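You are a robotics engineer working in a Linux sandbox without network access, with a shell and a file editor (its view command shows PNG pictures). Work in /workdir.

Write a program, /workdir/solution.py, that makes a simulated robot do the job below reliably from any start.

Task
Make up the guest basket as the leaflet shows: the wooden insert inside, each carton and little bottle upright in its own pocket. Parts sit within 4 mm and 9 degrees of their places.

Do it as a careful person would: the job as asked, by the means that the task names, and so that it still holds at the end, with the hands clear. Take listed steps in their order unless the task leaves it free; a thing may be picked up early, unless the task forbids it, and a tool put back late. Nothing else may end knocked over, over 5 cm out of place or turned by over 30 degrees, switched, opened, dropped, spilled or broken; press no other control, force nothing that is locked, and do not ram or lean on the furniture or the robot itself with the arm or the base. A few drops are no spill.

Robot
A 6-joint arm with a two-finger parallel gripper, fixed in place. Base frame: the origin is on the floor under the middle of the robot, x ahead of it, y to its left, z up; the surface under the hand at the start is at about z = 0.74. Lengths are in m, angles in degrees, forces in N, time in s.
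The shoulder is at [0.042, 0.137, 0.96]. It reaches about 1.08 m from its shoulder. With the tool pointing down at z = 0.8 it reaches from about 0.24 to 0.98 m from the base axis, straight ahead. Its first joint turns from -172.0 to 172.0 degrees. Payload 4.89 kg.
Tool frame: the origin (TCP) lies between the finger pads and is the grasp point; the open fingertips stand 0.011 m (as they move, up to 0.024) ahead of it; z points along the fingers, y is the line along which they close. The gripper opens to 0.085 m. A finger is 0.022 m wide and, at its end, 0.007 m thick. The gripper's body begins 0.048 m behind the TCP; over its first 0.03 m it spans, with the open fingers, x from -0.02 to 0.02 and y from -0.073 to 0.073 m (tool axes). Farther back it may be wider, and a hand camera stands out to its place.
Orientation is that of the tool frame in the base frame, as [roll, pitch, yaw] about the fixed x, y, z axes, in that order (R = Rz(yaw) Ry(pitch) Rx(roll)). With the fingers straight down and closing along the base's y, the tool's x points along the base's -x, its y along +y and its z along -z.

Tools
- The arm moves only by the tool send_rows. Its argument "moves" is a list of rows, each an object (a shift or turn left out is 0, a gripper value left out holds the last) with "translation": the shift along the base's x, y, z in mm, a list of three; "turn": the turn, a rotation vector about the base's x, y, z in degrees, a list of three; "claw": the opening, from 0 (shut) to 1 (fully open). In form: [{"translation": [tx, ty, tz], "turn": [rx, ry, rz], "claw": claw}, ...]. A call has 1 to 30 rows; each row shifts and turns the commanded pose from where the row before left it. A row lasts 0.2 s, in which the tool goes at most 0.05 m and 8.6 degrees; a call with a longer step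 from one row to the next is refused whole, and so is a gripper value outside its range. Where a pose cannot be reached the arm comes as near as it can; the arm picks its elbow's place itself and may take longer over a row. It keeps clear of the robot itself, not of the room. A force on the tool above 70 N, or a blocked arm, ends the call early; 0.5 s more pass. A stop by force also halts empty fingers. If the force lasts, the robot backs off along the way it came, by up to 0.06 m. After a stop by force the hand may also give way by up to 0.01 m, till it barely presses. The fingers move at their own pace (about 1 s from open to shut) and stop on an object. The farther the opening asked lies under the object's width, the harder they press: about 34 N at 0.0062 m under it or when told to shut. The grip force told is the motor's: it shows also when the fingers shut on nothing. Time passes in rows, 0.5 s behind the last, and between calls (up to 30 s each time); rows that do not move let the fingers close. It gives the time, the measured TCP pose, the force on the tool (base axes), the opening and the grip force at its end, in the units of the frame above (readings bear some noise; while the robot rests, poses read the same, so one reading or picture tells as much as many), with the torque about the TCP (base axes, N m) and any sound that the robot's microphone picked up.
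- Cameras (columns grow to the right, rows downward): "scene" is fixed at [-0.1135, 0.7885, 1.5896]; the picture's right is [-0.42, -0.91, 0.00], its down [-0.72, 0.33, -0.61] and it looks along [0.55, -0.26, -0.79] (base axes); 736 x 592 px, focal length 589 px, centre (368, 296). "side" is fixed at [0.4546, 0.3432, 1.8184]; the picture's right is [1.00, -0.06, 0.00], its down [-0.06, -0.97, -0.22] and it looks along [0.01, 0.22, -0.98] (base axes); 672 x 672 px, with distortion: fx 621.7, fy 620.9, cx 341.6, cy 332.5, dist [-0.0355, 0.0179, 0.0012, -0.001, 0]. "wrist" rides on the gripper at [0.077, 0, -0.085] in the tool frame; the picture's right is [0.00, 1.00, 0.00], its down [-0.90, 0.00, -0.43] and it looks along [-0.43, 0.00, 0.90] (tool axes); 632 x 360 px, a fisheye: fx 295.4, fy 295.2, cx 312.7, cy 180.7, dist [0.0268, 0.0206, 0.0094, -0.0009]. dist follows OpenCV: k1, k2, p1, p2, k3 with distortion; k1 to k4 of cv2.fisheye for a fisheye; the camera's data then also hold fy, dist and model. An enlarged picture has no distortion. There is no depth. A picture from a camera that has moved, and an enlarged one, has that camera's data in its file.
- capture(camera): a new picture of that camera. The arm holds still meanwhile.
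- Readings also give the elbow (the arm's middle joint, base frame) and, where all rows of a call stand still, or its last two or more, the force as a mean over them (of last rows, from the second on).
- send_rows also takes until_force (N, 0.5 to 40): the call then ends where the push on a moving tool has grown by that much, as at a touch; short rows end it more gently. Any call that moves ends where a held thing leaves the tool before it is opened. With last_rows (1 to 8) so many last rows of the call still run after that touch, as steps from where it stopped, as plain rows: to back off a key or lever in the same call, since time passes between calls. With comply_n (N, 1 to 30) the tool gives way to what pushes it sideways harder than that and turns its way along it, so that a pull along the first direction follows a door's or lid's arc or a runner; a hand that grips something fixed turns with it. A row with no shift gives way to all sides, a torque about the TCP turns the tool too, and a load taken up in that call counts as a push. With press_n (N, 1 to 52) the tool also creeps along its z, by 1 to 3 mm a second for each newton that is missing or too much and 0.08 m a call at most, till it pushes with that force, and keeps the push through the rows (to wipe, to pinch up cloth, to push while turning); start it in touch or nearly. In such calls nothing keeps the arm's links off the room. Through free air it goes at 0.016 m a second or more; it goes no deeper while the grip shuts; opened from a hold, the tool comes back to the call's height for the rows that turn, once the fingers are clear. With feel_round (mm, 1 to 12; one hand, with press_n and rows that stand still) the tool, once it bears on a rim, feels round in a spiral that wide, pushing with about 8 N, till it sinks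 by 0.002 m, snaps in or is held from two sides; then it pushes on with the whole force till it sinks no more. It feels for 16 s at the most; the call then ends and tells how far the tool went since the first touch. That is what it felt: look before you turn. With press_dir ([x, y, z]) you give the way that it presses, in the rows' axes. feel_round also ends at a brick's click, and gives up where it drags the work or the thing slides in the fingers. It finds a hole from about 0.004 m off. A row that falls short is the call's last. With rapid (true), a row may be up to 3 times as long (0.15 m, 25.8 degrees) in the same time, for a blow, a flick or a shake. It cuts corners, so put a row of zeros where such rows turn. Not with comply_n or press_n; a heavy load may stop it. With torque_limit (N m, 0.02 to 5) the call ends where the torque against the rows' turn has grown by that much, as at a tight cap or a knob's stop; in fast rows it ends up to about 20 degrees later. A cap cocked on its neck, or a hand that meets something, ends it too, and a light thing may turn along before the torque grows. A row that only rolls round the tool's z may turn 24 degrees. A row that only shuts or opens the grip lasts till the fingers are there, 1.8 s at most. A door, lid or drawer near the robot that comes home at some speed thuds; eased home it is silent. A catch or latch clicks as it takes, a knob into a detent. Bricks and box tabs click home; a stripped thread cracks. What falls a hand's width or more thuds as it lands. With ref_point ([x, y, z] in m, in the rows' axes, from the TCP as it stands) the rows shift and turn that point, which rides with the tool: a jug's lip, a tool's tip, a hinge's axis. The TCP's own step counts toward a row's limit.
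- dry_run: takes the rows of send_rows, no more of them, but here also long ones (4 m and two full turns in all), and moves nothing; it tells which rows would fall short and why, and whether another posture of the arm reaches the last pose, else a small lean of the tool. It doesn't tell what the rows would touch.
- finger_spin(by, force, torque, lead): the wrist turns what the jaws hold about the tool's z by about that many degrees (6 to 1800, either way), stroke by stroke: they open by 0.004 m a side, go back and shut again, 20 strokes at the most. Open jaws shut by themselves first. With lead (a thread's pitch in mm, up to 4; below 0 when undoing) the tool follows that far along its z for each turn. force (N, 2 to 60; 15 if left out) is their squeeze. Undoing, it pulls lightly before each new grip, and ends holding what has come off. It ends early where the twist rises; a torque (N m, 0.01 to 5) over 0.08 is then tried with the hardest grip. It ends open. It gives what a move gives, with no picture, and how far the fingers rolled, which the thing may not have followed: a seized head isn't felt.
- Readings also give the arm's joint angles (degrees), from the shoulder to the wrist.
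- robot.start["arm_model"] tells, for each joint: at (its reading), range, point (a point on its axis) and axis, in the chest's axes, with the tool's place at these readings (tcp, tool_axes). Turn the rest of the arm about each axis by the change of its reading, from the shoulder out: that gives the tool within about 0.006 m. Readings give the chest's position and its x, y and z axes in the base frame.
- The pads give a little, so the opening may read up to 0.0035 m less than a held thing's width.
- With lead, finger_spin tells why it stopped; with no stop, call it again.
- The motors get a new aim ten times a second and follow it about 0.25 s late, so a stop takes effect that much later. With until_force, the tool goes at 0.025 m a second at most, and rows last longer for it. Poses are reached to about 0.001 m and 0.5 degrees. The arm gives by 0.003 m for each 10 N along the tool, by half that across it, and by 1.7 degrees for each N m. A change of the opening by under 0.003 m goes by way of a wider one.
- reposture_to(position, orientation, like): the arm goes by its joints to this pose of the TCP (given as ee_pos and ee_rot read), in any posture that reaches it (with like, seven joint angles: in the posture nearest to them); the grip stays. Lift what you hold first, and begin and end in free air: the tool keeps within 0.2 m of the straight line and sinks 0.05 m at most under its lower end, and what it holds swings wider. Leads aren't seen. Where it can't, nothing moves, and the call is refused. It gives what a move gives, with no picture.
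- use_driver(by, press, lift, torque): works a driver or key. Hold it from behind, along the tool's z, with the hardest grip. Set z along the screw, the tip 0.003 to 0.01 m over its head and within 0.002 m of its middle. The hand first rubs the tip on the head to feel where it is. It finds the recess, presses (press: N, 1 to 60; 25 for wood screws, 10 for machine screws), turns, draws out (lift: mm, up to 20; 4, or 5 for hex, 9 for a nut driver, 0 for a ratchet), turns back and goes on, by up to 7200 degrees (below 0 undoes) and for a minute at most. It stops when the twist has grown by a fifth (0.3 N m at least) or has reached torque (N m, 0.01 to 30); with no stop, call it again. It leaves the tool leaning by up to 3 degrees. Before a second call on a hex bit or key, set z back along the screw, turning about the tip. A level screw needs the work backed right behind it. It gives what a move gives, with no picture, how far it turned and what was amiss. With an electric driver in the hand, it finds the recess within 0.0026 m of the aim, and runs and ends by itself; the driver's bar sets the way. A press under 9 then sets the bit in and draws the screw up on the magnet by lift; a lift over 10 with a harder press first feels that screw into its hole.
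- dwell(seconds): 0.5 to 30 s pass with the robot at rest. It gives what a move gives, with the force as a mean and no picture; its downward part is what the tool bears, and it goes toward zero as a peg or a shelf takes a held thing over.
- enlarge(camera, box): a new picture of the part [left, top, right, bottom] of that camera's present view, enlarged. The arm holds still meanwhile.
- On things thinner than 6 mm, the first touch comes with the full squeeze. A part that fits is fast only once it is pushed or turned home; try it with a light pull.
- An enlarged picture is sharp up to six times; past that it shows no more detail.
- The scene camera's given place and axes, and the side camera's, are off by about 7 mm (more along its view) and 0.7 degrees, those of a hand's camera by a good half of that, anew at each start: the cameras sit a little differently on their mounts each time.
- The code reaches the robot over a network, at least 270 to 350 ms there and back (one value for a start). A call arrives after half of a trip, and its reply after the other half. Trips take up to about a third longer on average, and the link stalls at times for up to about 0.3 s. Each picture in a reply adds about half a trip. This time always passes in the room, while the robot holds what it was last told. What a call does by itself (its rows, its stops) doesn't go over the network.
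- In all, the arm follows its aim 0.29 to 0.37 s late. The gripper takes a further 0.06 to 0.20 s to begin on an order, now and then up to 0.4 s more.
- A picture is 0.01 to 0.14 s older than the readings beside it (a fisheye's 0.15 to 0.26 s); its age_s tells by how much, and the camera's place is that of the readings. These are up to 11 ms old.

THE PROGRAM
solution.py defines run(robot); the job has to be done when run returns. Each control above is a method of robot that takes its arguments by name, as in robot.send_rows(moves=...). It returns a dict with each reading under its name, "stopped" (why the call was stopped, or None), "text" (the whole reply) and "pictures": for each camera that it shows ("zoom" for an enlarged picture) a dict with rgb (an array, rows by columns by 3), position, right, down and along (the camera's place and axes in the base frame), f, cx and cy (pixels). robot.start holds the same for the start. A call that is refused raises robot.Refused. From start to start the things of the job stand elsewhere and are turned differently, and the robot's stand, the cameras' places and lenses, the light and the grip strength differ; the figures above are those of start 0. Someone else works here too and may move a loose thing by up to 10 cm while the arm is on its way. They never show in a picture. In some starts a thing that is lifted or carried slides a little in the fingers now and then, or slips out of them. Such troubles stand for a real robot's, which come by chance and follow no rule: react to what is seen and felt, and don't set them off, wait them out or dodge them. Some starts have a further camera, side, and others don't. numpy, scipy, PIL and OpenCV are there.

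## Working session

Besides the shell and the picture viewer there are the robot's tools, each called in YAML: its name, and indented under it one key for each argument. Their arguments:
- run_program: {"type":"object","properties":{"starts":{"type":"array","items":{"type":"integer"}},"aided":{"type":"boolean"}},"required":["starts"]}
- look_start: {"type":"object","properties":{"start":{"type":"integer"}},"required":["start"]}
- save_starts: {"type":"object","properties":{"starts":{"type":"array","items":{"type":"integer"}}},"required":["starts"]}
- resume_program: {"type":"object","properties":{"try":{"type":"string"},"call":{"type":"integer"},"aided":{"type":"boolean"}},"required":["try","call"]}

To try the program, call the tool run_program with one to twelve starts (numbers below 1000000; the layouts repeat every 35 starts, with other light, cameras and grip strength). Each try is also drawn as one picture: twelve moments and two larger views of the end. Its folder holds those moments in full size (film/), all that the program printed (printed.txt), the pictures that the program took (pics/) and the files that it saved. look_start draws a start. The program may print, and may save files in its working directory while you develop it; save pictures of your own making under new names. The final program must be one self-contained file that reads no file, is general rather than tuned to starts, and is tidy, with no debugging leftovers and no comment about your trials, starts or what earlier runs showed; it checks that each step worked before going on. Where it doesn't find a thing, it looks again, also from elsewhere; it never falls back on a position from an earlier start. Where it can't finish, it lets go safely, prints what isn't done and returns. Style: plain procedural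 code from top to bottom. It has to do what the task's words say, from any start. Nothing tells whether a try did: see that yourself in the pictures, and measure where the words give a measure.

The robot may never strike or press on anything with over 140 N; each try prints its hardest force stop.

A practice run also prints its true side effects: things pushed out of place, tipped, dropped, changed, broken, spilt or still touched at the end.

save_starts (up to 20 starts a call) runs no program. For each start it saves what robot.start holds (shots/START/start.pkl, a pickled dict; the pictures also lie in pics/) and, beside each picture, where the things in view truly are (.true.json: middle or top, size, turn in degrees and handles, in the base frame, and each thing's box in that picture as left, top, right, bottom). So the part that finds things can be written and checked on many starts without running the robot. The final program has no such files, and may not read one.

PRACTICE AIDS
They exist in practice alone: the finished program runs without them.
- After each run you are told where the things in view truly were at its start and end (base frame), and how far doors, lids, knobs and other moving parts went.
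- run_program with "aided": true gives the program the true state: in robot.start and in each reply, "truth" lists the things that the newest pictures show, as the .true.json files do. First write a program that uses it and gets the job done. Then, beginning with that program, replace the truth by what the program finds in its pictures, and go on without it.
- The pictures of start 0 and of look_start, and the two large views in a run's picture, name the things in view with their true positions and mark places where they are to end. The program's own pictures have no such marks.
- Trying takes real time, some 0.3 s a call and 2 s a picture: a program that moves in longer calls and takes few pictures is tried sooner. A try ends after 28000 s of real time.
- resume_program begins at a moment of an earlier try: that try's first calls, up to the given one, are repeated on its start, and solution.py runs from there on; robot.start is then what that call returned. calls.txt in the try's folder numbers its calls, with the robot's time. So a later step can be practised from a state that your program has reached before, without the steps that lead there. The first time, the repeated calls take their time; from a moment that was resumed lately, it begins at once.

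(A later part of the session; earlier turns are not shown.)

```bash
cd /workdir && ls && cat build.sh && wc -l src/* && cat src/f_task.py
```

```text
build.sh
dev
old
pics
runs
shots
solution.py
src
start0
tmp
#!/bin/bash
# build.sh dev|final
cd /workdir
cat src/{a_model,b_motion,c_camera,c2_looks,c3_fit,c4_find,d_plan,f_task}.py > tmp/all.py
if [ "$1" = dev ]; then cat tmp/all.py dev/overlay.py > solution.py; else grep -v '^ *note(' tmp/all.py > solution.py; fi
python3 -m pyflakes solution.py 2>/dev/null; python3 -c "import ast;ast.parse(open('solution.py').read())"; wc solution.py
  302 src/a_model.py
  131 src/b_motion.py
  135 src/c2_looks.py
  103 src/c3_fit.py
  331 src/c4_find.py
  122 src/c_camera.py
  221 src/d_plan.py
  334 src/f_task.py
 1679 total


# ---------------------------------------------------------------- looking round

SURVEY = [(-30, 560, 74, -50), (-18, 440, 50, 0), (-2, 560, 74, 60), (6, 440, 48, 0), (22, 560, 74, -60), (30, 440, 52, 0)]


def ball(centre, radius):
    return centre + radius * np.vstack([np.eye(3), -np.eye(3)])


def both_views(*points):
    return [wrist_view(), scene_view(np.vstack(points))]


def outline(name):
    return ball(middle(name, world[name]), extent(name))


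def survey():
    """Pictures from the hand's camera all across what the scene camera looks at; each time from other places."""
    eye, along = state["mounts"]["scene"][:3, 3], state["mounts"]["scene"][:3, 2]
    centre = heading(eye + along * (TABLE - eye[2]) / along[2] - AXIS) + (0, 14, -14)[state["surveys"] % 3]
    state["surveys"] += 1
    views = []
    for swing, out, elevation, roll in SURVEY[::1 if wrapped(heading(state["tool"][:3, 3] - AXIS) - centre) < 0 else -1]:
        place = moved(frame((AXIS[0], 0, TABLE), (0, 0, centre + swing)), (out, 0, 540))
        if travel(aimed(place, centre + swing, elevation, roll=roll)):
            views.append(wrist_view())
    return views


def take_stock():
    """Find all things, and from them the true places of both cameras."""
    overview, views = scene_view(), []
    while not {"basket", "insert"} <= set(world) and state["surveys"] < 3:
        views = views[-6:] + survey()
        for name in ("leaflet", "basket", "insert") if views else ():
            observe(name, views, PLAUSIBLE if name == "insert" else 0.35)
            calibrate(views, THINGS[:2], 5)
    if not views:
        return
    for name in ["leaflet", *THINGS]:
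        observe(name, views, PLAUSIBLE)
    calibrate(views, THINGS, 2)
    for name in THINGS:
        observe(name, views, PLAUSIBLE)
    calibrate_scene(overview)
    if "leaflet" not in world:
        observe("leaflet", views + [overview], PLAUSIBLE)
    state["ground"] = [middle(name, world[name])[:2] for name in THINGS if name in world]


def forget(name):
    if not riders(name):
        lost[name] = middle(name, world.pop(name))


def look_round(place):
    """Pictures of the table round a place, from three sides."""
    points = np.append(place[:2], TABLE + 35) + np.vstack([circle(8) * 110, circle(4) * 50])
    views = look(points, 420, look(points, 420)) + [scene_view(ball(points.mean(axis=0), 190))]
    notice_changes(views)
    return views


def search(name):
    """Look for a missing thing round where it was last, and then all over the table."""
    views = look_round(lost.pop(name)) if name in lost else []
    if not (views and observe(name, views)):
        views = views + survey() + [scene_view()]
        notice_changes(views)
        observe(name, views, PLAUSIBLE)


def gauge():
    """Measure the insert in the basket from close by and three sides, which also settles both cameras' places."""
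    points = moved(world["insert"], np.vstack([circle(8) * 70 + INSERT_TOP * UP, [(-107, 0, 77), (107, 0, 77)]]))
    views = look(points, 230, look(points, 230, look(points, 230)))
    overview = scene_view(points)
    if views and observe("insert", views):
        calibrate(views, ["insert"], 3, 2 * state["doubts"]["wrist"])
        calibrate([overview], ["insert"], 2, SCENE_PLAY)
    observe("basket", views + [overview])


def inspect():
    """Look into the basket from two sides, and measure everything in it anew."""
    if not {"basket", "insert"} <= set(world):
        return
    points = np.array([middle(name, home(name)) + 12 * UP for name in POCKETS] +
                      [moved(home(name), (0, 0, CARTONS[name][3])) for name in CARTONS])
    views = look(points, 430, look(points, 430))
    views.append(scene_view(np.vstack([points, outline("insert")])))
    for name in THINGS:
        if name in world and not observe(name, views):
            forget(name)


# ---------------------------------------------------------------- taking and putting

# The aim of each try at a place: along the finger pads, where a held thing's foot is least certain, and across them.
NUDGES = np.array([(0, 0), (0, 0), (1.3, 0), (-1.3, 0), (0, 1), (0, -1), (2.6, 0), (-2.6, 0)])


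def in_place(name):
    if not {name, "basket", "insert"} <= set(world):
        return False
    pose, goal = world[name], home(name)
    if name == "insert":
        turn = min(size(turn_between(pose, goal @ spin)) for spin in symmetries("basket"))
        return size((pose - goal)[:3, 3]) < 3.8 and turn < 8
    return bool(np.less(mismatch(name, pose, goal), (3.6, 7.5)).all())


def way_out(back):
    """The first stretch with a thing just taken off the table: the given one, unless it would catch under another."""
    points, margins = moving_points(state["tool"])

    def room(by):
        shifts = np.vstack([by / 2, by + np.outer((0, 15, 30, 45, 60), UP)])
        return min(1, gap((points + shifts[:, None]).reshape(-1, 3), np.tile(margins, len(shifts))))

    return max([back, *(circle(12) * 28 + 10 * UP)], key=room)


def take(plan):
    """Look at a thing from above and again from close by, then grip it. True if it is in the hand."""
    name, width, planned = plan["name"], plan["width"], world[plan["name"]]
    placed = in_place(name)
    if not travel(raised(shifted(plan["tool"], plan["back"]), 100 if is_long(name) else 65), plan["opening"]):
        failures.append(plan["tool"])
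        return False
    for close in (False, True):
        views = both_views(outline(name))
        if not observe(name, views):
            forget(name)
            return False
        if not close and notice_changes(views, skip=(name,)):
            return False
        tool = world[name] @ plan["grasp"]
        shift, turn = size(middle(name, world[name]) - middle(name, planned)), size(turn_between(world[name], planned))
        fit = hand_fit(name, world[name], tool, width, (plan["opening"] - width,), slack=0.6)
        if fit is None or shift > 8 or turn > 8 or in_place(name) != placed:
            return False
        over = shifted(tool, fit["back"])
        free = follow([[over], [tool]], step=5, until_force=6) if close else feel(over, 6, step=10)
        if not free:
            break
    if free:
        set_fingers(0)
        if -4.5 < state["opening"] - width < 2:
            inside = name in riders("basket")
            lost.update({rider: middle(rider, world.pop(rider)) for rider in riders(name)})
            del world[name]
            # The pads centre the thing and square it up; along them it sits as the hand happened to arrive.
            off = inverse(state["tool"]) @ tool
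            grip = frame(off[:3, 3] * (1, 0, 1), turn_between(frame(), off) * (0, 1, 0)) @ inverse(plan["grasp"])
            state.update(held=name, grip=grip, gripped=grip, width=width)
            withdraw(fit["back"] if inside else way_out(fit["back"]))
            return state["held"] is not None
        set_fingers(plan["opening"])
    withdraw(fit["back"])
    failures.append(tool)
    forget(name)
    return False


def measure_held(base, doubtful):
    """Look at the held thing, and at what it is to go into; at that from elsewhere too if it is in doubt."""
    points = [moved(state["tool"] @ state["grip"], hull(state["held"]))] + ([outline(base)] if base else [])
    views = both_views(*points)
    if not observe_grip(views):
        read(state["robot"].dwell(seconds=0.5))
    if base and state["held"]:
        hidden = tracked(base, world[base], views)["share"] < SHOWN
        if hidden:
            basket = tracked("basket", world["basket"], views)
            doubtful |= basket["rating"] < PLAUSIBLE or mismatch("basket", basket["pose"], world["basket"])[0] > 4
        if doubtful and hidden or not observe(base, views):
            observe(base, look_round(middle(base, world[base])))


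def lower(goals, base, mouth):
    """Bring the held thing over a goal and down till it stands there, looking after each move.

    Goals gives the goals as they are now; the mouth is the height over them at which the thing may first touch.
    Gives the hand's fit at the goal, or None if the thing didn't get there.
    """
    misses, entry = 0, mouth + 7
    for turn in range(3 * len(NUDGES)):
        place = state["held"] and plan_place(goals())
        if not place:
            return None
        tool, foot, pose = place["tool"], state["grip"][:3, 3], state["tool"] @ state["grip"]
        height = (pose - place["pose"])[2, 3]
        off = max(size((pose - place["pose"])[:2, 3]), size(turn_between(state["tool"], tool)))
        note("lower", state["held"], height, off, misses)
        if not turn or off > 15 or height < entry + 8 and off > 3.5:
            free = travel(raised(tool, CARRY - place["pose"][2, 3]))
        elif height > entry + 8:
            follow([[raised(tool, height)]], step=20)
            free = feel(raised(tool, entry), 4)
        else:
            if size(turn_between(state["tool"], tool)) > 0.8:
                follow([[raised(tool, entry)]], step=20)
            # The hand keeps its turn from here on, so that the thing's foot goes just where it is sent.
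            along = unit(np.cross(tool[:3, 1], UP))
            goal = place["pose"][:3, 3] + NUDGES[misses] @ [along, np.cross(along, UP)]
            down = shifted(state["aim"], goal - state["tool"][:3, :3] @ foot - state["aim"][:3, 3])
            follow([[raised(down, entry)]], step=20)
            touched = not feel(raised(down, -3.5), 4, step=3 if base == "insert" else 5)
            note("down", (moved(state["tool"], foot) - place["pose"][:3, 3]), touched)
            short = moved(state["tool"], foot)[2] - goal[2]
            if state["held"] and (touched and short < 2.5 if base else short < 7):
                return place
            free = False
        if not state["held"]:
            return None
        if not free:
            misses += 1
            withdraw(entry * UP)
        if misses == len(NUDGES) or not state["held"]:
            failures.append(tool)
            return None
        measure_held(base, not free and misses == 2)
    return None


def let_go(place):
    """Open the hand, draw it back and see where the thing stands."""
    name, state["held"] = state["held"], None
    world[name] = place["pose"]
    set_fingers(place["opening"])
    withdraw(place["back"])
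    travel(raised(state["aim"], 70))
    views = both_views(outline(name))
    if is_seated(name, world[name]):
        observe("insert", views)
    if not observe(name, views):
        forget(name)


def set_aside(stop):
    """Set the held thing down on the table: at the given stop, if any, or else at a free spot."""
    name = state["held"]
    here = middle(name, state["tool"] @ state["grip"])
    for spot in [None] * (stop is not None) + free_spots(name, here):
        if not state["held"]:
            return
        weighed.clear()
        goals = [(0, stop)] if spot is None else stops(name, spot)
        place = plan_place(goals)
        place = place and lower(lambda chosen=place["goal"]: [(0, chosen)], None, 3.0)
        if place:
            let_go(place)
    if state["held"]:
        for spot in free_spots(name, here):
            if travel(shifted(state["tool"], (spot - middle(name, state["tool"] @ state["grip"])) * (1, 1, 0))):
                break
        feel(raised(state["tool"], TABLE - 15 - underside(state["tool"])), 4)
        lost[name], state["held"] = state["tool"][:3, 3], None
        set_fingers(state["width"] + 8)
        withdraw(60 * UP)


def put(plan):
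    """Put the held thing in its place or, if that isn't planned or fails, on the table."""
    name = plan["name"]
    base, mouth = ("basket", 62.0) if name == "insert" else ("insert", INSERT_TOP - POCKET_FLOOR)
    place = plan["homeward"] and lower(lambda: home_goals(name), base, mouth)
    if place:
        let_go(place)
    elif state["held"]:
        set_aside(None if plan["homeward"] else plan["goal"])
        if plan["homeward"] and name != "insert":
            inspect()


# ---------------------------------------------------------------- the job

MOST_TRIES = 14  # for each thing


def next_thing(tries):
    """The thing to see to next and whether its step is due; None when nothing more can be done."""
    step = next((step for step in STEPS if not all(map(in_place, step))), [])
    due = [name for name in step if not in_place(name)]
    missing = [name for name in THINGS if name not in world and (name in lost or name in THINGS[:2] + due)]
    strays = [name for name in POCKETS if name in riders("basket") and not in_place(name)]
    if any(tries[name] >= MOST_TRIES and name not in world for name in THINGS[:2]):
        return None
    waiting = [name for name in missing + strays + sorted(due, key=lambda name: name != state["last"])
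               if tries[name] < MOST_TRIES]
    return (waiting[0], waiting[0] in due) if waiting else None


def work(tries):
    """Go through the leaflet's steps in their order, finding again what was dropped or moved."""
    while chosen := next_thing(tries):
        name, due = chosen
        state["last"], settled = name, in_place("insert")
        note("next", name, due, tries[name])
        if name not in world:
            search(name)
            tries[name] += 0.5 if name in world else MOST_TRIES / 4
        elif not (plan := plan_next(name, due) or plan_clearing(name, due)):
            forget(name)
            tries[name] += MOST_TRIES / 4
        elif take(plan):
            put(plan)
            tries[name] += 1
        else:
            tries[name] += 0.5
        if in_place("insert") and not settled:
            gauge()
        elif settled and not in_place("insert"):
            inspect()


def run(robot):
    pictures = robot.start["pictures"]
    state.update(robot=robot, held=None, last=None, surveys=0, doubts={}, casts={"wrist": [], "scene": []})
    read(robot.start)
    state.update(aim=state["tool"], arrivals=5)
    mount = inverse(state["tool"]) @ given_pose(pictures["wrist"])
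    state["mounts"] = {"wrist": shifted(mount, MOUNT[:3, 3] - mount[:3, 3]), "scene": given_pose(pictures["scene"])}
    take_stock()
    tries = dict.fromkeys(THINGS, 0)
    while "ground" in state and next_thing(tries):
        work(tries)
        inspect()
    undone = [name for name in sum(STEPS, []) if not in_place(name)]
    print("Not in place: " + ", ".join(undone) if undone else "The guest basket is made up.")
```

```bash
cd /workdir && cat src/a_model.py src/b_motion.py
```

```text
"""Make up the guest basket: the insert, then the bottles, the small cartons and the long cartons.

Lengths are in mm and angles in degrees. A pose is a 4 x 4 matrix in the base frame. Each thing has
its origin in the middle of its foot, z up along it and x along its width.
"""
from functools import lru_cache
from itertools import permutations, product

import cv2
import numpy as np
from scipy.spatial.transform import Rotation

TABLE = 740.0
CARRY = TABLE + 102.0  # nothing that stands on the table reaches this high, the leaflet aside

BOTTLES = {"shampoo": "green", "conditioner": "pink", "bath gel": "orange", "lotion": "white"}
CARTONS = {"soap": ("cream", 53.7, 17.8, 51.8), "shower cap": ("blue", 53.7, 17.8, 71.8),
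           "dental kit": ("teal", 35.7, 16.8, 191.7), "comb": ("red", 30.7, 15.8, 191.7)}
POCKETS = {"shampoo": (-47, -24), "conditioner": (-16, -48), "bath gel": (16, -48), "lotion": (47, -24),
           "soap": (-41, 12), "shower cap": (41, 12), "dental kit": (-22.5, 48), "comb": (20.5, 48)}
STEPS = [["insert"], ["shampoo", "conditioner", "bath gel", "lotion"], ["soap", "shower cap"],
         ["dental kit", "comb"]]
THINGS = ["basket", "insert", *list(CARTONS)[::-1], *BOTTLES]  # the easiest to find come first
BAND = 9.7  # height of a carton's coloured end
INSERT_TOP, POCKET_FLOOR, BASKET_FLOOR = 26.0, 4.0, 5.0
LEAFLET_SLOPE = 60.0
UP = np.array([0, 0, 1.0])

world = {}  # the pose of each thing whose place is known
lost = {}  # where each missing thing was last
state = {}  # the robot, its last readings, what it holds and its cameras' calibration


# ---------------------------------------------------------------- poses

def frame(at=(0, 0, 0), turn=(0, 0, 0)):
    pose = np.eye(4)
    pose[:3, :3] = cv2.Rodrigues(np.radians(np.asarray(turn, float)))[0]
    pose[:3, 3] = at
    return pose


def inverse(pose):
    back = np.eye(4)
    back[:3, :3] = pose[:3, :3].T
    back[:3, 3] = -pose[:3, :3].T @ pose[:3, 3]
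    return back


def moved(pose, points):
    return np.asarray(points, float) @ pose[:3, :3].T + pose[:3, 3]


def shifted(pose, by):
    pose = pose.copy()
    pose[:3, 3] += by
    return pose


def raised(pose, by):
    return shifted(pose, (0, 0, by))


def turn_between(a, b):
    return Rotation.from_matrix(b[:3, :3] @ a[:3, :3].T).as_rotvec(degrees=True)


def between(a, b, part):
    pose = frame(turn=turn_between(a, b) * part) @ a
    pose[:3, 3] = a[:3, 3] + (b[:3, 3] - a[:3, 3]) * part
    return pose


def size(vector):
    return float(np.linalg.norm(vector))


def unit(vectors):
    return vectors / (np.linalg.norm(vectors, axis=-1, keepdims=True) + 1e-12)


def wrapped(angle, period=360.0):
    return (angle + period / 2) % period - period / 2


def heading(vector):
    return float(np.degrees(np.arctan2(vector[1], vector[0])))


def lean(a, b=np.eye(4)):
    """The angle between the z axes of two poses."""
    return float(np.degrees(np.arccos(np.clip(a[:3, 2] @ b[:3, 2], -1, 1))))


# ---------------------------------------------------------------- the arm

AXIS = np.array([60.0, 0.0, 960.0])
UPPER_ARM, FOREARM, OFFSET, WRIST, HAND = 425.0, 392.0, 134.0, 100.0, 242.0
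LOWEST = np.array([-165, -90, 13, -60, 15, -170])
HIGHEST = np.array([165, 108, 150, 265, 165, 170])
DOWN = frame(turn=(0, 180, 0))


def joints(tool):
    """The six joint angles for a pose of the tool, with the elbow up; None if it is out of range."""
    z = tool[:3, 2]
    wrist = tool[:3, 3] - HAND * z - AXIS
    span = np.hypot(wrist[0], wrist[1])
    if span < 2 * OFFSET:
        return None
    swing = np.arctan2(wrist[1], wrist[0]) - np.arcsin(OFFSET / span)
    out = np.array([np.cos(swing), np.sin(swing), 0])
    pitch = np.arctan2(-z @ out, -z[2])
    a, b = wrist @ out - WRIST * np.cos(pitch), wrist[2] + WRIST * np.sin(pitch)
    cosine = (a * a + b * b - UPPER_ARM ** 2 - FOREARM ** 2) / (2 * UPPER_ARM * FOREARM)
    if abs(cosine) > 1:
        return None
    elbow = np.arccos(cosine)
    shoulder = np.arctan2(a, b) - np.arctan2(FOREARM * np.sin(elbow), UPPER_ARM + FOREARM * cosine)
    back = np.array([0, 0, np.sin(pitch)]) - out * np.cos(pitch)
    roll = np.arctan2(-back @ tool[:3, 1], back @ tool[:3, 0])
    side = np.arccos(np.clip(z[1] * out[0] - z[0] * out[1], -1, 1))
    return np.degrees([swing, shoulder, elbow, shoulder + elbow - pitch, side, roll])


def reachable(tool, slack=0.0):
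    angles = joints(tool)
    return angles is not None and (angles > LOWEST - slack).all() and (angles < HIGHEST + slack).all()


def arm_frames(angles):
    """The poses of the elbow, the two wrist housings and the tool."""
    elbow = frame(AXIS, (0, 0, angles[0])) @ frame(turn=(0, angles[1], 0)) @ frame((0, 0, UPPER_ARM))
    first = elbow @ frame(turn=(0, angles[2], 0)) @ frame((0, 0, FOREARM), (0, -angles[3], 0))
    second = first @ frame((0, OFFSET, 0), (90 - angles[4], 0, 0))
    return elbow, first, second, second @ frame((WRIST, 0, -HAND)) @ DOWN @ frame(turn=(0, 0, angles[5]))


# ---------------------------------------------------------------- shapes

def is_long(name):
    return name in CARTONS and CARTONS[name][3] > 100


def block(x, y, z, kind="box"):
    ends = np.array([x, y, z], float)
    return kind, frame(ends.mean(axis=1)), np.abs(ends[:, 1] - ends[:, 0]) / 2


def rod(radius, z, y=0.0):
    return block((-radius, radius), (y - radius, y + radius), z, "rod")


@lru_cache(None)
def solids(name):
    """The room that a thing takes up."""
    if name in BOTTLES:
        return [rod(12.1, (0, 55))]
    if name in CARTONS:
        _, width, depth, height = CARTONS[name]
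        return [block((-width / 2, width / 2), (-depth / 2, depth / 2), (0, height))]
    if name == "insert":
        return [rod(79, (0, INSERT_TOP)), rod(9.5, (INSERT_TOP, 66), 12)]
    if name == "basket":
        handles = [("rod", frame((107.2 * s, 4.5 * s, 82), (0, 0, -8.2)) @ frame(turn=(90, 0, 0)), np.array([7, 7, 36.9]))
                   for s in (-1, 1)]
        return [("bowl", frame(), np.array([[0, 0], [86, 0], [96, 25], [104.5, 58]]))] + handles
    board = frame(turn=(LEAFLET_SLOPE, 0, 0)) @ frame((0, 152, -2))
    stand = [block((-210, 210), (y, 193), (0, y * 1.7)) for y in (40, 80, 120)]
    return [("box", board, np.array([210.0, 152, 3]))] + stand


@lru_cache(None)
def obstacles(name):
    """A thing's solids; the basket's handles count with their posts and the room between those."""
    if name != "basket":
        return solids(name)
    handles = [("box", frame((107 * s, 4.5 * s, 71), (0, 0, -8)), np.array([8.0, 45, 18])) for s in (-1, 1)]
    return solids(name)[:1] + handles


def fingertip(opening):
    """How far the fingertips stand ahead of the TCP."""
    return float(np.sqrt(57.0 ** 2 - (opening / 2 - 5.5) ** 2) - 32.5)


def hand_solids(opening, tip):
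    """The fingers first, then the rest of the hand, in the tool frame."""
    half = opening / 2
    parts = []
    for x, y, z in [((-11, 11), (half, half + 7), (tip - 38, tip)),
                    ((-7.5, 7.5), (half + 7, half + 13.5), (tip - 42, tip - 6)),
                    ((-16, 16), (half, half + 33), (tip - 58, tip - 41)),
                    ((-18, 18), (min(half, 10), half / 2 + 52), (-65, tip - 58)),
                    ((-15, 15), (30, half / 5 + 66), (-97, -65))]:
        parts += [block(x, y, z), block(x, (-y[0], -y[1]), z)]
    return parts + [block((-20, 20), (-40, 40), (-105, -48)), rod(39, (-215, -100)),
                    block((-56, -30), (-17, 17), (-124, -81)), block((38, 70), (-10, 10), (-128, -100)),
                    ("box", frame((83, 0, -97), (0, -25.5, 0)), np.array([13.0, 14, 13]))]


def distance(solid, points):
    """How far points lie outside a solid, given in the solid's thing's frame."""
    kind, pose, half = solid
    local = (points - pose[:3, 3]) @ pose[:3, :3]
    if kind == "bowl":
        section = np.stack([np.hypot(local[:, 0], local[:, 1]), local[:, 2]], axis=1)
        gaps = []
        for a, b in zip(half, half[1:]):
            along = np.clip((section - a) @ (b - a) / ((b - a) @ (b - a)), 0, 1)
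            gaps.append(np.linalg.norm(section - a - along[:, None] * (b - a), axis=1))
        return np.min(gaps, axis=0) - BASKET_FLOOR
    over = np.abs(local) - half
    if kind == "rod":
        over = np.stack([np.hypot(local[:, 0], local[:, 1]) - half[0], over[:, 2]], axis=1)
    return np.linalg.norm(np.maximum(over, 0), axis=1) + np.minimum(over.max(axis=1), 0)


def depth_outside(name, pose, points):
    local = moved(inverse(pose), points)
    return np.min([distance(solid, local) for solid in solids(name)], axis=0)


def skin(solid, spacing):
    """Points on the surface of a box or rod, with their normals."""
    kind, pose, half = solid
    grids = [np.linspace(-h, h, int(2 * h / spacing) + 2) for h in half]
    points, normals = [], []
    for axis in range(3) if kind == "box" else [2]:
        for sign in (-1, 1):
            face = np.stack(np.meshgrid(*[[sign * half[axis]] if k == axis else grids[k] for k in range(3)]), -1)
            face = face.reshape(-1, 3)
            if kind == "rod":
                face = face[np.hypot(face[:, 0], face[:, 1]) < half[0]]
            points.append(face)
            normals.append(np.tile(np.eye(3)[axis] * sign, (len(face), 1)))
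    if kind == "rod":
        ring = circle(int(2 * np.pi * half[0] / spacing) + 4)
        points += [ring * half[0] + (0, 0, z) for z in grids[2]]
        normals += [ring] * len(grids[2])
    return moved(pose, np.vstack(points)), np.vstack(normals) @ pose[:3, :3].T


def circle(count):
    angles = (np.arange(count) + 0.5) * 2 * np.pi / count
    return np.stack([np.cos(angles), np.sin(angles), 0 * angles], axis=1)


@lru_cache(None)
def hull(name):
    return np.vstack([skin(solid, 9 if name == "insert" else 6)[0] for solid in solids(name)])


@lru_cache(None)
def hand_hull(opening, width):
    """Points on the hand as it closes from the opening to the width, each with a margin of its own."""
    points, margins = [], []
    for index, solid in enumerate(hand_solids(opening, fingertip(width))):
        points.append(skin(solid, 5 if index < 4 else 13)[0])
        margins.append(np.full(len(points[-1]), 0.0 if index < 4 else 2.0 if index < 6 else 5.0))
    return np.vstack(points), np.concatenate(margins)


def middle(name, pose):
    kind, centre, half = solids(name)[0]
    return moved(pose, centre[:3, 3])


@lru_cache(None)
def extent(name):
    """The radius of a ball round a thing's middle that holds it."""
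    kind, centre, half = solids(name)[0]
    return {"basket": 150.0, "insert": 82.0, "leaflet": 290.0}.get(name, size(half[1:] if kind == "rod" else half))


def gap_to(name, pose, points, margins=0.0):
    """The least distance of points, less their margins, to a thing; 20 if it is more."""
    away = points - middle(name, pose)
    near = np.einsum("ij,ij->i", away, away) < (extent(name) + 20 + margins) ** 2
    if not near.any():
        return 20.0
    local = moved(inverse(pose), points[near])
    margins = np.broadcast_to(margins, len(points))[near]
    return min([20.0] + [float((distance(solid, local) - margins).min()) for solid in obstacles(name)])


def gap(points, margins=0.0, skip=()):
    return min([20.0] + [gap_to(name, pose, points, margins) for name, pose in world.items() if name not in skip])


def arm_points(tool):
    """Points along the middle of the arm."""
    elbow, first, second, _ = arm_frames(joints(tool))
    return np.vstack([moved(first, [(0, y, 0) for y in (-25, 25, 75)]),
                      moved(second, [(x, 0, 0) for x in (-25, 25, 60)] + [(WRIST, 0, z) for z in (-25, 25)]),
                      np.linspace(first[:3, 3], elbow[:3, 3], 8)[1:]])


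def robot_points(tool, opening, width):
    """Points on the hand and the arm, with their margins."""
    (points, margins), links = hand_hull(round(opening), round(width)), arm_points(tool)
    return np.vstack([moved(tool, points), links]), np.concatenate([margins, np.full(len(links), 60.0)])


# ---------------------------------------------------------------- moving

def read(reply):
    """Take in the readings, and notice if the held thing is gone. Gives the reason if the arm was stopped."""
    state["tool"] = frame(np.array(reply["ee_pos"]) * 1000,
                          Rotation.from_euler("xyz", reply["ee_rot"], degrees=True).as_rotvec(degrees=True))
    state["opening"] = reply["opening"] * 1000
    if state["held"] and (state["opening"] < 8 or "left the tool" in (reply["stopped"] or "")):
        lost[state["held"]] = middle(state["held"], state["tool"] @ state["grip"])
        state["held"] = None
    return reply["stopped"]


def send(rows, **options):
    try:
        return read(state["robot"].send_rows(moves=rows, **options))
    except state["robot"].Refused as refusal:
        return str(refusal) or "refused"


def paced(leg, step):
    """Poses along a leg, one for each row, easing in and out."""
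    efforts = [max(size(b[:3, 3] - a[:3, 3]) / step, size(turn_between(a, b)) / min(7.5, step / 2))
               for a, b in zip(leg, leg[1:])]
    marks = np.concatenate([[0], np.cumsum(efforts)]) + np.arange(len(leg)) * 1e-9
    count = 1
    while True:
        speeds = np.minimum(1, 0.4 * np.minimum(np.arange(count) + 1, count - np.arange(count)))
        if speeds.sum() >= marks[-1]:
            break
        count += 1
    spots = np.interp(np.cumsum(speeds) / speeds.sum() * marks[-1], marks, np.arange(len(leg)))
    return [between(leg[min(int(s), len(leg) - 2)], leg[min(int(s), len(leg) - 2) + 1],
                    s - min(int(s), len(leg) - 2)) for s in spots]


def follow(legs, step=44.0, opening=None, **options):
    """Go along the legs, each a list of poses. True if the arm was not stopped."""
    poses = [state["aim"]]
    for leg in legs:
        poses += paced([poses[-1]] + list(leg), step)
    rows = [{"translation": (b[:3, 3] - a[:3, 3]).tolist(), "turn": turn_between(a, b).tolist()}
            for a, b in zip(poses, poses[1:])]
    if opening is not None:
        rows[0]["claw"] = min(1.0, opening / 85)
    if not options:
        rows.append({"translation": [0, 0, 0]})
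    free = not any(send(rows[first:first + 30], **options) for first in range(0, len(rows), 30))
    # Rows count from the arm's aim. The readings scatter round that, so they correct it only in part.
    arrived = free and size((state["tool"] - poses[-1])[:3, 3]) < 3 and size(turn_between(state["tool"], poses[-1])) < 2
    state["arrivals"] = min(state["arrivals"] + 1, 5) if arrived else 1
    state["aim"] = between(poses[-1], state["tool"], 1 / state["arrivals"])
    return free


def feel(target, force, step=5.0):
    """Go straight to a pose, stopping at a touch. True if nothing was touched."""
    return follow([[target]], step=step, until_force=force)


def withdraw(by):
    follow([[shifted(state["aim"], by)]], step=16)


def set_fingers(opening):
    send([{"claw": min(1.0, opening / 85)}])


def moving_points(tool):
    """Points on the robot and on what it holds."""
    points, margins = robot_points(tool, state["opening"], state["opening"])
    if not state["held"]:
        return points, margins
    load = moved(tool @ state["grip"], hull(state["held"]))
    return np.vstack([points, load]), np.concatenate([margins, np.zeros(len(load))])


def underside(tool):
    points, margins = moving_points(tool)
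    return float((points[:, 2] - margins).min())


def crossing(corners, ends):
    """The poses from corner to corner, each a set of joint angles, at carrying height; None if they aren't clear.

    The ends come with the room that there is at each, since the way can't be much roomier next to them.
    """
    steps = np.vstack([corners[0]] + [np.linspace(a, b, int(np.abs((b - a) / (1.6, 2, 2, 4, 4, 5)).max()) + 2)[1:]
                                      for a, b in zip(corners, corners[1:])])
    way = [arm_frames(angles)[3] for angles in steps]
    for index in sorted(range(len(way)), key=lambda index: index % 5):
        if not reachable(way[index], slack=4):
            return None
        pose = way[index] = raised(way[index], max(0, CARRY - underside(way[index])))
        needed = min([10] + [room - 0.5 + size((pose - end)[:2, 3]) / 6 + size(turn_between(pose, end)) / 4
                             for end, room in ends])
        if not reachable(pose, slack=4) or gap(*moving_points(pose)) < needed:
            return None
    return way


def route(target):
    """Up, across and down to a pose, as directly as is clear; None if no such way is found."""
    ends, lifts = [], []
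    for end in (state["tool"], target):
        if joints(end) is None:
            return None
        rises = {max(0, CARRY + lift - underside(end)) for lift in (0, 30, 65, 115, 170, 230, 300)}
        lifts.append([joints(raised(end, rise)) for rise in rises if reachable(raised(end, rise), slack=4)])
        ends.append((end, gap(*moving_points(end))))
    direct, random = list(product(*lifts)), np.random.default_rng(0)
    bent = [(a, (a + b) / 2 + random.normal(size=6) * (15, 15, 15, 20, 20, 40), b) for a, b in (direct * 200)[:200]]
    first, last = joints(state["tool"]), joints(target)
    for ways in (direct, bent):
        for corners in sorted(ways, key=lambda way: np.linalg.norm(np.diff([first, *way, last], axis=0), axis=1).sum()):
            way = crossing(corners, ends)
            if way:
                return [way[:1], way[1:], [target]]
    return None


def travel(target, opening=None):
    """Go to a pose over everything on the table. True if the tool got there."""
    legs = route(target)
    if legs is None:
        return False
    ends = [state["tool"]] + [leg[-1] for leg in legs]
    legs = [leg for leg, a, b in zip(legs, ends, ends[1:]) if len(leg) > 1 or size(b[:3, 3] - a[:3, 3]) > 0.5]
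    return follow(legs, 36 if state["held"] else 44, opening) and size((state["tool"] - target)[:3, 3]) < 10
```

```bash
cd /workdir && cat src/c_camera.py src/c2_looks.py src/c3_fit.py
```

```text
# ---------------------------------------------------------------- the cameras

MOUNT = frame((77, 0, -84.5), (0, -25.5, 0)) @ frame(turn=(0, 0, 90))  # the hand's camera, as built
MOUNT_DOUBTS = {"wrist": np.diag([4, 4, 4, 0.4, 0.4, 0.4]), "scene": np.diag([10, 10, 15, 0.8, 0.8, 0.8])}
SCENE_PLAY = np.diag([0.5, 0.5, 0, 0, 0, 0])


def given_pose(picture):
    pose = frame(np.array(picture["position"]) * 1000)
    pose[:3, :3] = Rotation.from_matrix(np.stack([picture[axis] for axis in ("right", "down", "along")], 1)).as_matrix()
    return pose


def enlarged(source, box):
    reply = state["robot"].enlarge(camera=source, box=[int(value) for value in box])
    return make_view(source, reply["pictures"]["zoom"])


def wrist_view():
    rows, columns = state["robot"].start["pictures"]["wrist"]["rgb"].shape[:2]
    return enlarged("wrist", [(columns - rows) / 2, 0, (columns + rows) / 2, rows])


def scene_view(points=None):
    """The scene camera's picture: all of it, or enlarged round these points."""
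    whole = state["robot"].start["pictures"]["scene"]
    rows, columns = whole["rgb"].shape[:2]
    if points is None:
        return enlarged("scene", [0, 0, columns, rows])
    lens = {"f": whole["f"], "centre": np.array([whole["cx"], whole["cy"]])}
    pixels = pixels_of(lens, moved(inverse(state["mounts"]["scene"]), points))
    half = min(max(62, np.ptp(pixels, axis=0).max() / 2 + 15), rows / 2)
    centre = np.clip((pixels.min(axis=0) + pixels.max(axis=0)) / 2, half, (columns - half, rows - half))
    return enlarged("scene", [*(centre - half), *(centre + half)])


def make_view(source, picture):
    view = {"source": source, "tool": state["tool"], "held": state["held"], "f": picture["f"],
            "centre": np.array([picture["cx"], picture["cy"]]) - 0.5, "tones": tones(source, picture["rgb"]),
            "soft": cv2.GaussianBlur(picture["rgb"].astype(np.float32), (0, 0), 0.7)}
    view["clear"] = clear_of_robot(view, picture["rgb"].shape[:2])
    return view


def camera(view):
    mount = state["mounts"][view["source"]]
    return view["tool"] @ mount if view["source"] == "wrist" else mount


def pixels_of(view, local):
    return local[..., :2] / np.maximum(local[..., 2:], 5.0) * view["f"] + view["centre"]


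def project(view, points):
    return pixels_of(view, moved(inverse(camera(view)), points))


def clear_of_robot(view, shape):
    """The part of a picture that the robot doesn't cover."""
    mask = np.ones(shape, np.uint8)
    parts = [moved(view["tool"], skin(solid, 8)[0]) for solid in hand_solids(state["opening"], fingertip(state["opening"]))]
    if view["source"] == "wrist":
        parts = parts[:11]
    elif joints(view["tool"]) is not None:
        ring = 65 * circle(16) @ camera(view)[:3, :3].T
        parts += [centre + ring for centre in arm_points(view["tool"])]
    for points in parts:
        local = moved(inverse(camera(view)), points)
        if (local[:, 2] > 20).any():
            cv2.fillConvexPoly(mask, cv2.convexHull(np.round(pixels_of(view, local[local[:, 2] > 20])).astype(np.int32)), 0)
    mask[[0, -1]] = mask[:, [0, -1]] = 0
    return cv2.erode(mask, np.ones((7, 7), np.uint8))


def lookup(image, pixels):
    rows, columns = image.shape[:2]
    spots = np.round(pixels).astype(int)
    return image[np.clip(spots[..., 1], 0, rows - 1), np.clip(spots[..., 0], 0, columns - 1)]


def in_sight(view, points, skip=()):
    """Which points lie in the picture with nothing known in front of them."""
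    seen = lookup(view["clear"], project(view, points)) > 0
    things = dict(world, **({view["held"]: view["tool"] @ state["grip"]} if view["held"] else {}))
    ways, along = unit(camera(view)[:3, 3] - points), np.arange(2, 260, 5.0)
    for name, pose in things.items():
        passing = np.linalg.norm(np.cross(middle(name, pose) - points, ways), axis=1) < extent(name)
        tested = np.flatnonzero(seen & passing)
        if name in skip or not len(tested):
            continue
        rays = points[tested, None] + ways[tested, None] * along[:, None]
        room = depth_outside(name, pose, rays.reshape(-1, 3)).reshape(len(tested), -1)
        seen[tested] = (room > np.minimum(along / 12 - 0.5, 1.5)).all(axis=1)
    return seen


def aimed(point, azimuth, elevation, range_=0.0, roll=0.0):
    """The tool's pose that has the hand's camera look at a point, from the given direction and range."""
    eye = frame(point, (0, 0, azimuth)) @ frame(turn=(0, elevation - 90, 0)) @ frame((0, 0, range_))
    return eye @ DOWN @ frame(turn=(0, 0, 90 + roll)) @ inverse(MOUNT)


def look(points, range_, earlier=()):
    """The earlier views and one more, from a clear place unlike theirs that shows most of these points."""
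    centre, now = points.mean(axis=0), joints(state["tool"])
    trial = {"source": "wrist", "tool": state["tool"], "held": state["held"], "f": 110.0, "centre": np.array([75.0, 75.0])}
    trial["clear"] = clear_of_robot(trial, (150, 150))
    options = []
    for turn, elevation, farther in product(range(-150, 151, 30), (82, 68, 54), (0, 1)):
        tool = aimed(centre, heading(centre - AXIS) + turn, elevation, range_ + 90 * farther)
        if not reachable(tool) or underside(tool) < TABLE + 25 or gap(*moving_points(tool)) < 15:
            continue
        alike = sum(max(0, 1 - size(turn_between(tool, view["tool"])) / 70) for view in earlier)
        hidden = 1 - in_sight(dict(trial, tool=tool), points).mean()
        effort = np.abs(joints(tool) - now).max() / 400 + abs(joints(tool)[5]) / 900
        options.append((2 * hidden + alike + effort + abs(elevation - 68) / 200 + farther / 2, len(options), tool))
    for _, _, tool in sorted(options)[:8]:
        if travel(tool):
            return [*earlier, wrist_view()]
    return list(earlier)


# ---------------------------------------------------------------- what things look like

# Each colour as logarithms against the table's white: its range of brightness, its palest and its
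# deepest tint (red over green, green over blue), and how far a tint may stray from those.
COLOURS = {
    "white": (-1.0, 0.5, 0.0, 0.0, 0.04, 0.09, 0.05), "cream": (-0.7, 0.2, 0.035, 0.13, 0.06, 0.22, 0.035),
    "dark": (-4.0, -1.15, 0.0, -0.02, 0.24, 0.31, 0.09), "black": (-4.0, -0.8, 0.0, -0.02, 0.07, 0.1, 0.07),
    "blue": (-1.8, -0.2, -0.2, -0.25, -0.4, -0.5, 0.12), "teal": (-2.0, -0.3, -0.35, 0.0, -0.9, 0.03, 0.12),
    "red": (-1.9, -0.3, 0.55, 0.12, 0.9, 0.28, 0.1), "green": (-2.4, -0.5, -0.09, 0.35, -0.16, 1.2, 0.12),
    "pink": (-2.1, -0.2, 0.3, -0.08, 0.6, -0.09, 0.1), "orange": (-2.2, -0.3, 0.3, 0.5, 0.44, 1.4, 0.06),
    "wood": (-1.4, -0.3, 0.15, 0.17, 0.21, 0.33, 0.05), "cane": (-1.6, -0.2, 0.17, 0.42, 0.28, 1.0, 0.07),
    "handle": (-1.2, -0.1, 0.12, 0.32, 0.18, 0.52, 0.05), "print": (-4.0, -0.55, 0.0, 0.0, 0.2, 0.3, 0.2)}
DOTS = {"green": (-26.35, -13.4, -64.65, -32.9), "pink": (-9.3, -28.0, -22.95, -68.9),
        "orange": (9.3, -28.0, 22.95, -68.9), "white": (26.35, -13.4, 64.65, -32.9)}
DRAWINGS = [(-150, 193, 30), (-50, 193, 30), (50, 193, 30), (149, 193, 30), (-27, 58, 36), (125, 65, 52)]


def tones(source, rgb):
    """Each pixel's brightness and tint against the table's white."""
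    logs = np.log(cv2.GaussianBlur(rgb.astype(np.float32), (0, 0), 0.8) + 6)
    found = np.dstack([logs.mean(axis=2), logs[..., 0] - logs[..., 1], logs[..., 1] - logs[..., 2]])
    dimmest = logs.min(axis=2)
    low, high = np.percentile(dimmest, (88, 97))
    white = np.median(found[(dimmest >= low) & (dimmest <= high)], axis=0)
    state["casts"][source].append(white[1:])
    return found - np.float32([white[0], *np.median(state["casts"][source], axis=0)])


def likeness(view, colour):
    """How well each pixel goes with a colour, from 0 to 1."""
    if colour not in view:
        low, high, *tints, stray = COLOURS[colour]
        light, tint = view["tones"][..., 0], view["tones"][..., 1:] - np.float32(tints[:2])
        deeper = np.float32(tints[2:]) - np.float32(tints[:2])
        tint -= np.clip(tint @ deeper / (deeper @ deeper), 0, 1)[..., None] * deeper
        off = (tint ** 2).sum(axis=2) / stray ** 2 + (light - np.clip(light, low, high)) ** 2 / 0.3 ** 2
        view[colour] = (1 / (1 + off ** 2)).astype(np.float16)
    return view[colour]


@lru_cache(None)
def painted(name):
    """A thing as boxes and rods, each with its colour; the one that tells it apart comes first."""
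    if name in BOTTLES:
        parts = [(rod(12.0, (0.7, 40.3)), BOTTLES[name]), (rod(11.5, (40.3, 54.3)), "black")]
        return parts[::-1] if BOTTLES[name] == "white" else parts
    if name in CARTONS:
        colour, width, depth, height = CARTONS[name]
        section = (-width / 2, width / 2), (-depth / 2, depth / 2)
        return [(block(*section, (height - BAND, height)), colour), (block(*section, (0, height - BAND)), "dark")]
    if name == "insert":
        return [(rod(79, (0, INSERT_TOP)), "wood")]
    if name == "basket":
        return [(handle, "handle") for handle in solids(name)[1:]]
    return [(solids(name)[0], "white")]


def edge(points, face, beyond, outward, along):
    """Rows for points on an edge, which shows where its face is seen and the face beyond it is not."""
    return np.stack(np.broadcast_arrays(points, face, beyond, outward, along), axis=-2).reshape(-1, 5, 3)


def crease(points, face, beyond):
    face, beyond = np.broadcast_arrays(face, beyond)
    return edge(points, face, beyond, unit(face + beyond), unit(np.cross(face, beyond)))


def stripe(points, face, outward):
    return edge(points, face, -np.asarray(face), outward, np.cross(face, outward))


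def flanks(centres, first, second, radius, facets):
    """The edges of a round bar, as those of one with many facets."""
    def normal(angles):
        return first[:, None] * np.cos(angles)[:, None] + second[:, None] * np.sin(angles)[:, None]

    angles, half = np.arange(facets) * 2 * np.pi / facets, np.pi / facets
    points = centres[:, None] + radius * normal(angles)
    return np.vstack([crease(points, normal(angles + s), normal(angles - s)) for s in (-half, half)])


def spaced(half, spacing):
    count = max(2, round(2 * half / spacing))
    return ((np.arange(count) + 0.5) / count * 2 - 1)[:, None] * half


def edges_of(solid, spacing, facets):
    kind, pose, half = solid
    x, y, z = axes = np.eye(3)
    rows = []
    if kind == "box":
        for i, j, k in permutations(range(3)):
            for face, beyond in product((axes[i], -axes[i]), (axes[j], -axes[j])):
                rows.append(crease((face + beyond) * half + spaced(half[k], spacing) * axes[k], face, beyond))
    else:
        ring = circle(max(10, round(2 * np.pi * half[0] / spacing)))
        for end in (z, -z):
            rows += [crease(ring * half[0] + end * half, *pair) for pair in ((end, ring), (ring, end))]
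        rows.append(flanks(spaced(half[2], spacing) * z, x[None], y[None], half[0], facets))
    rows = np.vstack(rows) @ pose[:3, :3].T
    rows[:, 0] += pose[:3, 3]
    return rows


@lru_cache(None)
def edges(name, fine):
    """All of a thing's edges, as (colour on their inner side, rows)."""
    spacing = (2.5 if fine else 7) * max(1, extent(name) / 60) ** 0.6
    facets, up, found = 32 if fine else 8, np.array([0, 0, 1.0]), []
    for solid, colour in painted(name):
        rows = edges_of(solid, spacing, facets)
        for other, _ in painted(name):
            if other is not solid:
                rows = rows[distance(other, rows[:, 0] + rows[:, 1] - rows[:, 2]) > 0]
                joined = distance(other, rows[:, 0] - rows[:, 1] + rows[:, 2]) < 0
                rows[joined, 0] -= rows[joined, 1] * np.maximum(distance(other, rows[joined, 0]), 0)[:, None]
                rows[joined] = stripe(rows[joined, 0], rows[joined, 1], rows[joined, 2])
        found.append((colour, rows))
    ring = circle(16 if fine else 4)
    if name == "insert":
        for colour, (x, y, outer_x, outer_y) in DOTS.items():
            found.append((colour, np.vstack([stripe(ring * 5.5 + (x, y, INSERT_TOP), up, ring),
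                                             stripe(ring * 4.5 + (outer_x, outer_y, INSERT_TOP), up, ring)])))
    if name == "basket":
        ring = circle(120 if fine else 32)
        rows = flanks(ring * 104.5 + 58 * up, ring, up[None], 5.5, facets // 2 + 4)
        found = [("handle", np.vstack([rows for _, rows in found])),
                 ("cane", rows[np.hypot(rows[:, 0, 0], rows[:, 0, 1]) > 106])]
    if name == "leaflet":
        board, ring = frame(turn=(LEAFLET_SLOPE, 0, 0))[:3, :3], circle(8)
        rows = [stripe(ring * radius + (x, y, 1), up, ring) for x, y, radius in DRAWINGS]
        found = found if fine else [("print", np.vstack(rows) @ board.T)] + found
    return found


# ---------------------------------------------------------------- fitting a thing's edges to pictures

def dots(a, b):
    return np.einsum("...i,...i->...", a, b)


def grazing(rows):
    """The sine of the angle under which a flat face is too thin and too glossy to show its colour."""
    return 0.2 * (dots(rows[:, 1], rows[:, 2]) < 0.1)


def sampled(image, pixels):
    return cv2.remap(image, pixels.astype(np.float32), None, cv2.INTER_LINEAR, borderMode=cv2.BORDER_REPLICATE)


def edges_seen(name, pose, view, reach):
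    """For each point of a thing's edges that should show, the likeliest edges in the picture near it."""
    groups = edges(name, True)
    rows = np.vstack([rows for _, rows in groups]) @ pose[:3, :3].T
    group = np.concatenate([np.full(len(rows), index) for index, (_, rows) in enumerate(groups)])
    rows[:, 0] += pose[:3, 3]
    sight = unit(camera(view)[:3, 3] - rows[:, 0])
    used = (dots(sight, rows[:, 1]) > grazing(rows) / 2) & (dots(sight, rows[:, 2]) <= grazing(rows) / 2)
    used &= (np.abs(dots(sight, rows[:, 3])) < 0.97) & (np.abs(dots(sight, rows[:, 4])) < 0.96)
    outline = used.sum()
    used[used] = in_sight(view, rows[used, 0], skip=(name,))
    if used.sum() < 4:
        return None
    points, outward, along, group = rows[used, 0], rows[used, 3], rows[used, 4], group[used]
    pixels = project(view, points)
    along = unit(project(view, points + 0.1 * along) - pixels)
    across = along[:, ::-1] * (1, -1)
    across *= np.sign(dots(across, project(view, points + 0.1 * outward) - pixels))[:, None]
    local = moved(inverse(camera(view)), points)
    scale = view["f"] / local[:, 2]

    steps = np.arange(-1, 2 * int(min(34, reach * np.median(scale) + 5)) + 2)
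    steps = steps - steps.mean()
    lines = pixels[:, None] + across[:, None] * steps[:, None]
    profile = sum(sampled(view["soft"], lines + along[:, None] * side) for side in (-1.5, 0, 1.5)) / 3
    slope = np.linalg.norm(profile[:, 2:] - profile[:, :-2], axis=2)
    before, here, after = slope[:, :-2], slope[:, 1:-1], slope[:, 2:]
    offsets = steps[2:-2] + np.clip((after - before) / (2 * (2 * here - before - after) + 1e-6), -0.5, 0.5)
    contrast = here / (np.linalg.norm(profile[:, 2:-2], axis=2) + 30)
    inside, outside = np.zeros((2, *here.shape))
    for index, (colour, _) in enumerate(groups):
        mine = group == index
        inside[mine] = lookup(likeness(view, colour), lines[mine, 2:-2] - 2.5 * across[mine, None])
        outside[mine] = lookup(likeness(view, colour), lines[mine, 2:-2] + 2.5 * across[mine, None])
    weights = (here > before) & (here >= after) & (lookup(view["clear"], lines[:, 2:-2]) > 0)
    weights = weights * contrast ** 2 / (contrast ** 2 + 0.07 ** 2) * (0.12 + 0.88 * inside) * (1 - 0.65 * outside)
    best = np.argsort(-weights, axis=1)[:, :4]
    rate = np.c_[across, -dots(across, local[:, :2]) / local[:, 2]] * scale[:, None]
    return {"points": points, "local": local, "rate": rate, "world rate": rate @ camera(view)[:3, :3].T,
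            "scale": scale, "share": [len(points) / outline], "source": np.full(len(points), view["source"]),
            "offsets": np.take_along_axis(offsets, best, 1), "weights": np.take_along_axis(weights, best, 1)}


def fit(name, pose, views, pivot, spread, reach, calibrating=None):
    """Move a thing till its edges lie on those in the pictures. Gives the pose and the edges found there.

    The spread tells how far it may be off, along and about the pivot's axes. A camera that is being calibrated
    moves on its mount as well, within the doubt that is left about its place. Otherwise the scene camera, which
    is the coarser one, has a little play while the fit lasts.
    """
    source = calibrating or "scene"
    doubt, total, normal = np.diag([*spread, *np.zeros(6)]), np.zeros(12), np.eye(12)
    doubt[6:, 6:] = state["doubts"][source] if calibrating else SCENE_PLAY
    mount = state["mounts"][source]
    for blur in (reach, reach / 2, reach / 4, 0.3, 0):
        seen = [found for found in (edges_seen(name, pose, view, 2 * blur) for view in views) if found]
        seen = {key: np.concatenate([found[key] for found in seen]) for key in seen[0]} if seen else None
        if not seen or not blur:
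            break
        rate, arm = seen["world rate"] @ pivot[:3, :3], moved(inverse(pivot), seen["points"])
        own = -seen["rate"] * (seen["source"] == source)[:, None]
        slopes = np.c_[rate, np.radians(np.cross(arm, rate)), own, np.radians(np.cross(seen["local"], own))] @ doubt
        step = np.zeros(12)
        for width in np.geomspace(blur, blur / 2, 6):
            sigma = np.hypot(width * seen["scale"], 0.7)[:, None]
            odds = seen["weights"] * np.exp(-((seen["offsets"] - (slopes @ step)[:, None]) / sigma) ** 2 / 2)
            odds /= (odds.sum(axis=1, keepdims=True) + 0.06) * 3 * sigma ** 2
            normal = (slopes * odds.sum(axis=1)[:, None]).T @ slopes + np.eye(12)
            step = np.linalg.solve(normal, slopes.T @ (odds * seen["offsets"]).sum(axis=1) - total)
        total += step
        step = doubt @ step
        pose = pivot @ frame(step[:3], step[3:6]) @ inverse(pivot) @ pose
        state["mounts"][source] = state["mounts"][source] @ frame(step[6:9], step[9:])
    if calibrating:
        state["doubts"][source] = doubt[6:, 6:] @ np.linalg.cholesky(np.linalg.inv(normal)[6:, 6:])
    else:
        state["mounts"][source] = mount
    return pose, seen


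def support(seen):
    """The share of a thing's edges that the pictures bear out."""
    if seen is None:
        return 0.0
    near = np.abs(seen["offsets"]) < 1 + 0.5 * seen["scale"][:, None]
    return float(np.minimum((seen["weights"] * near).max(axis=1) / 0.3, 1).mean())
```

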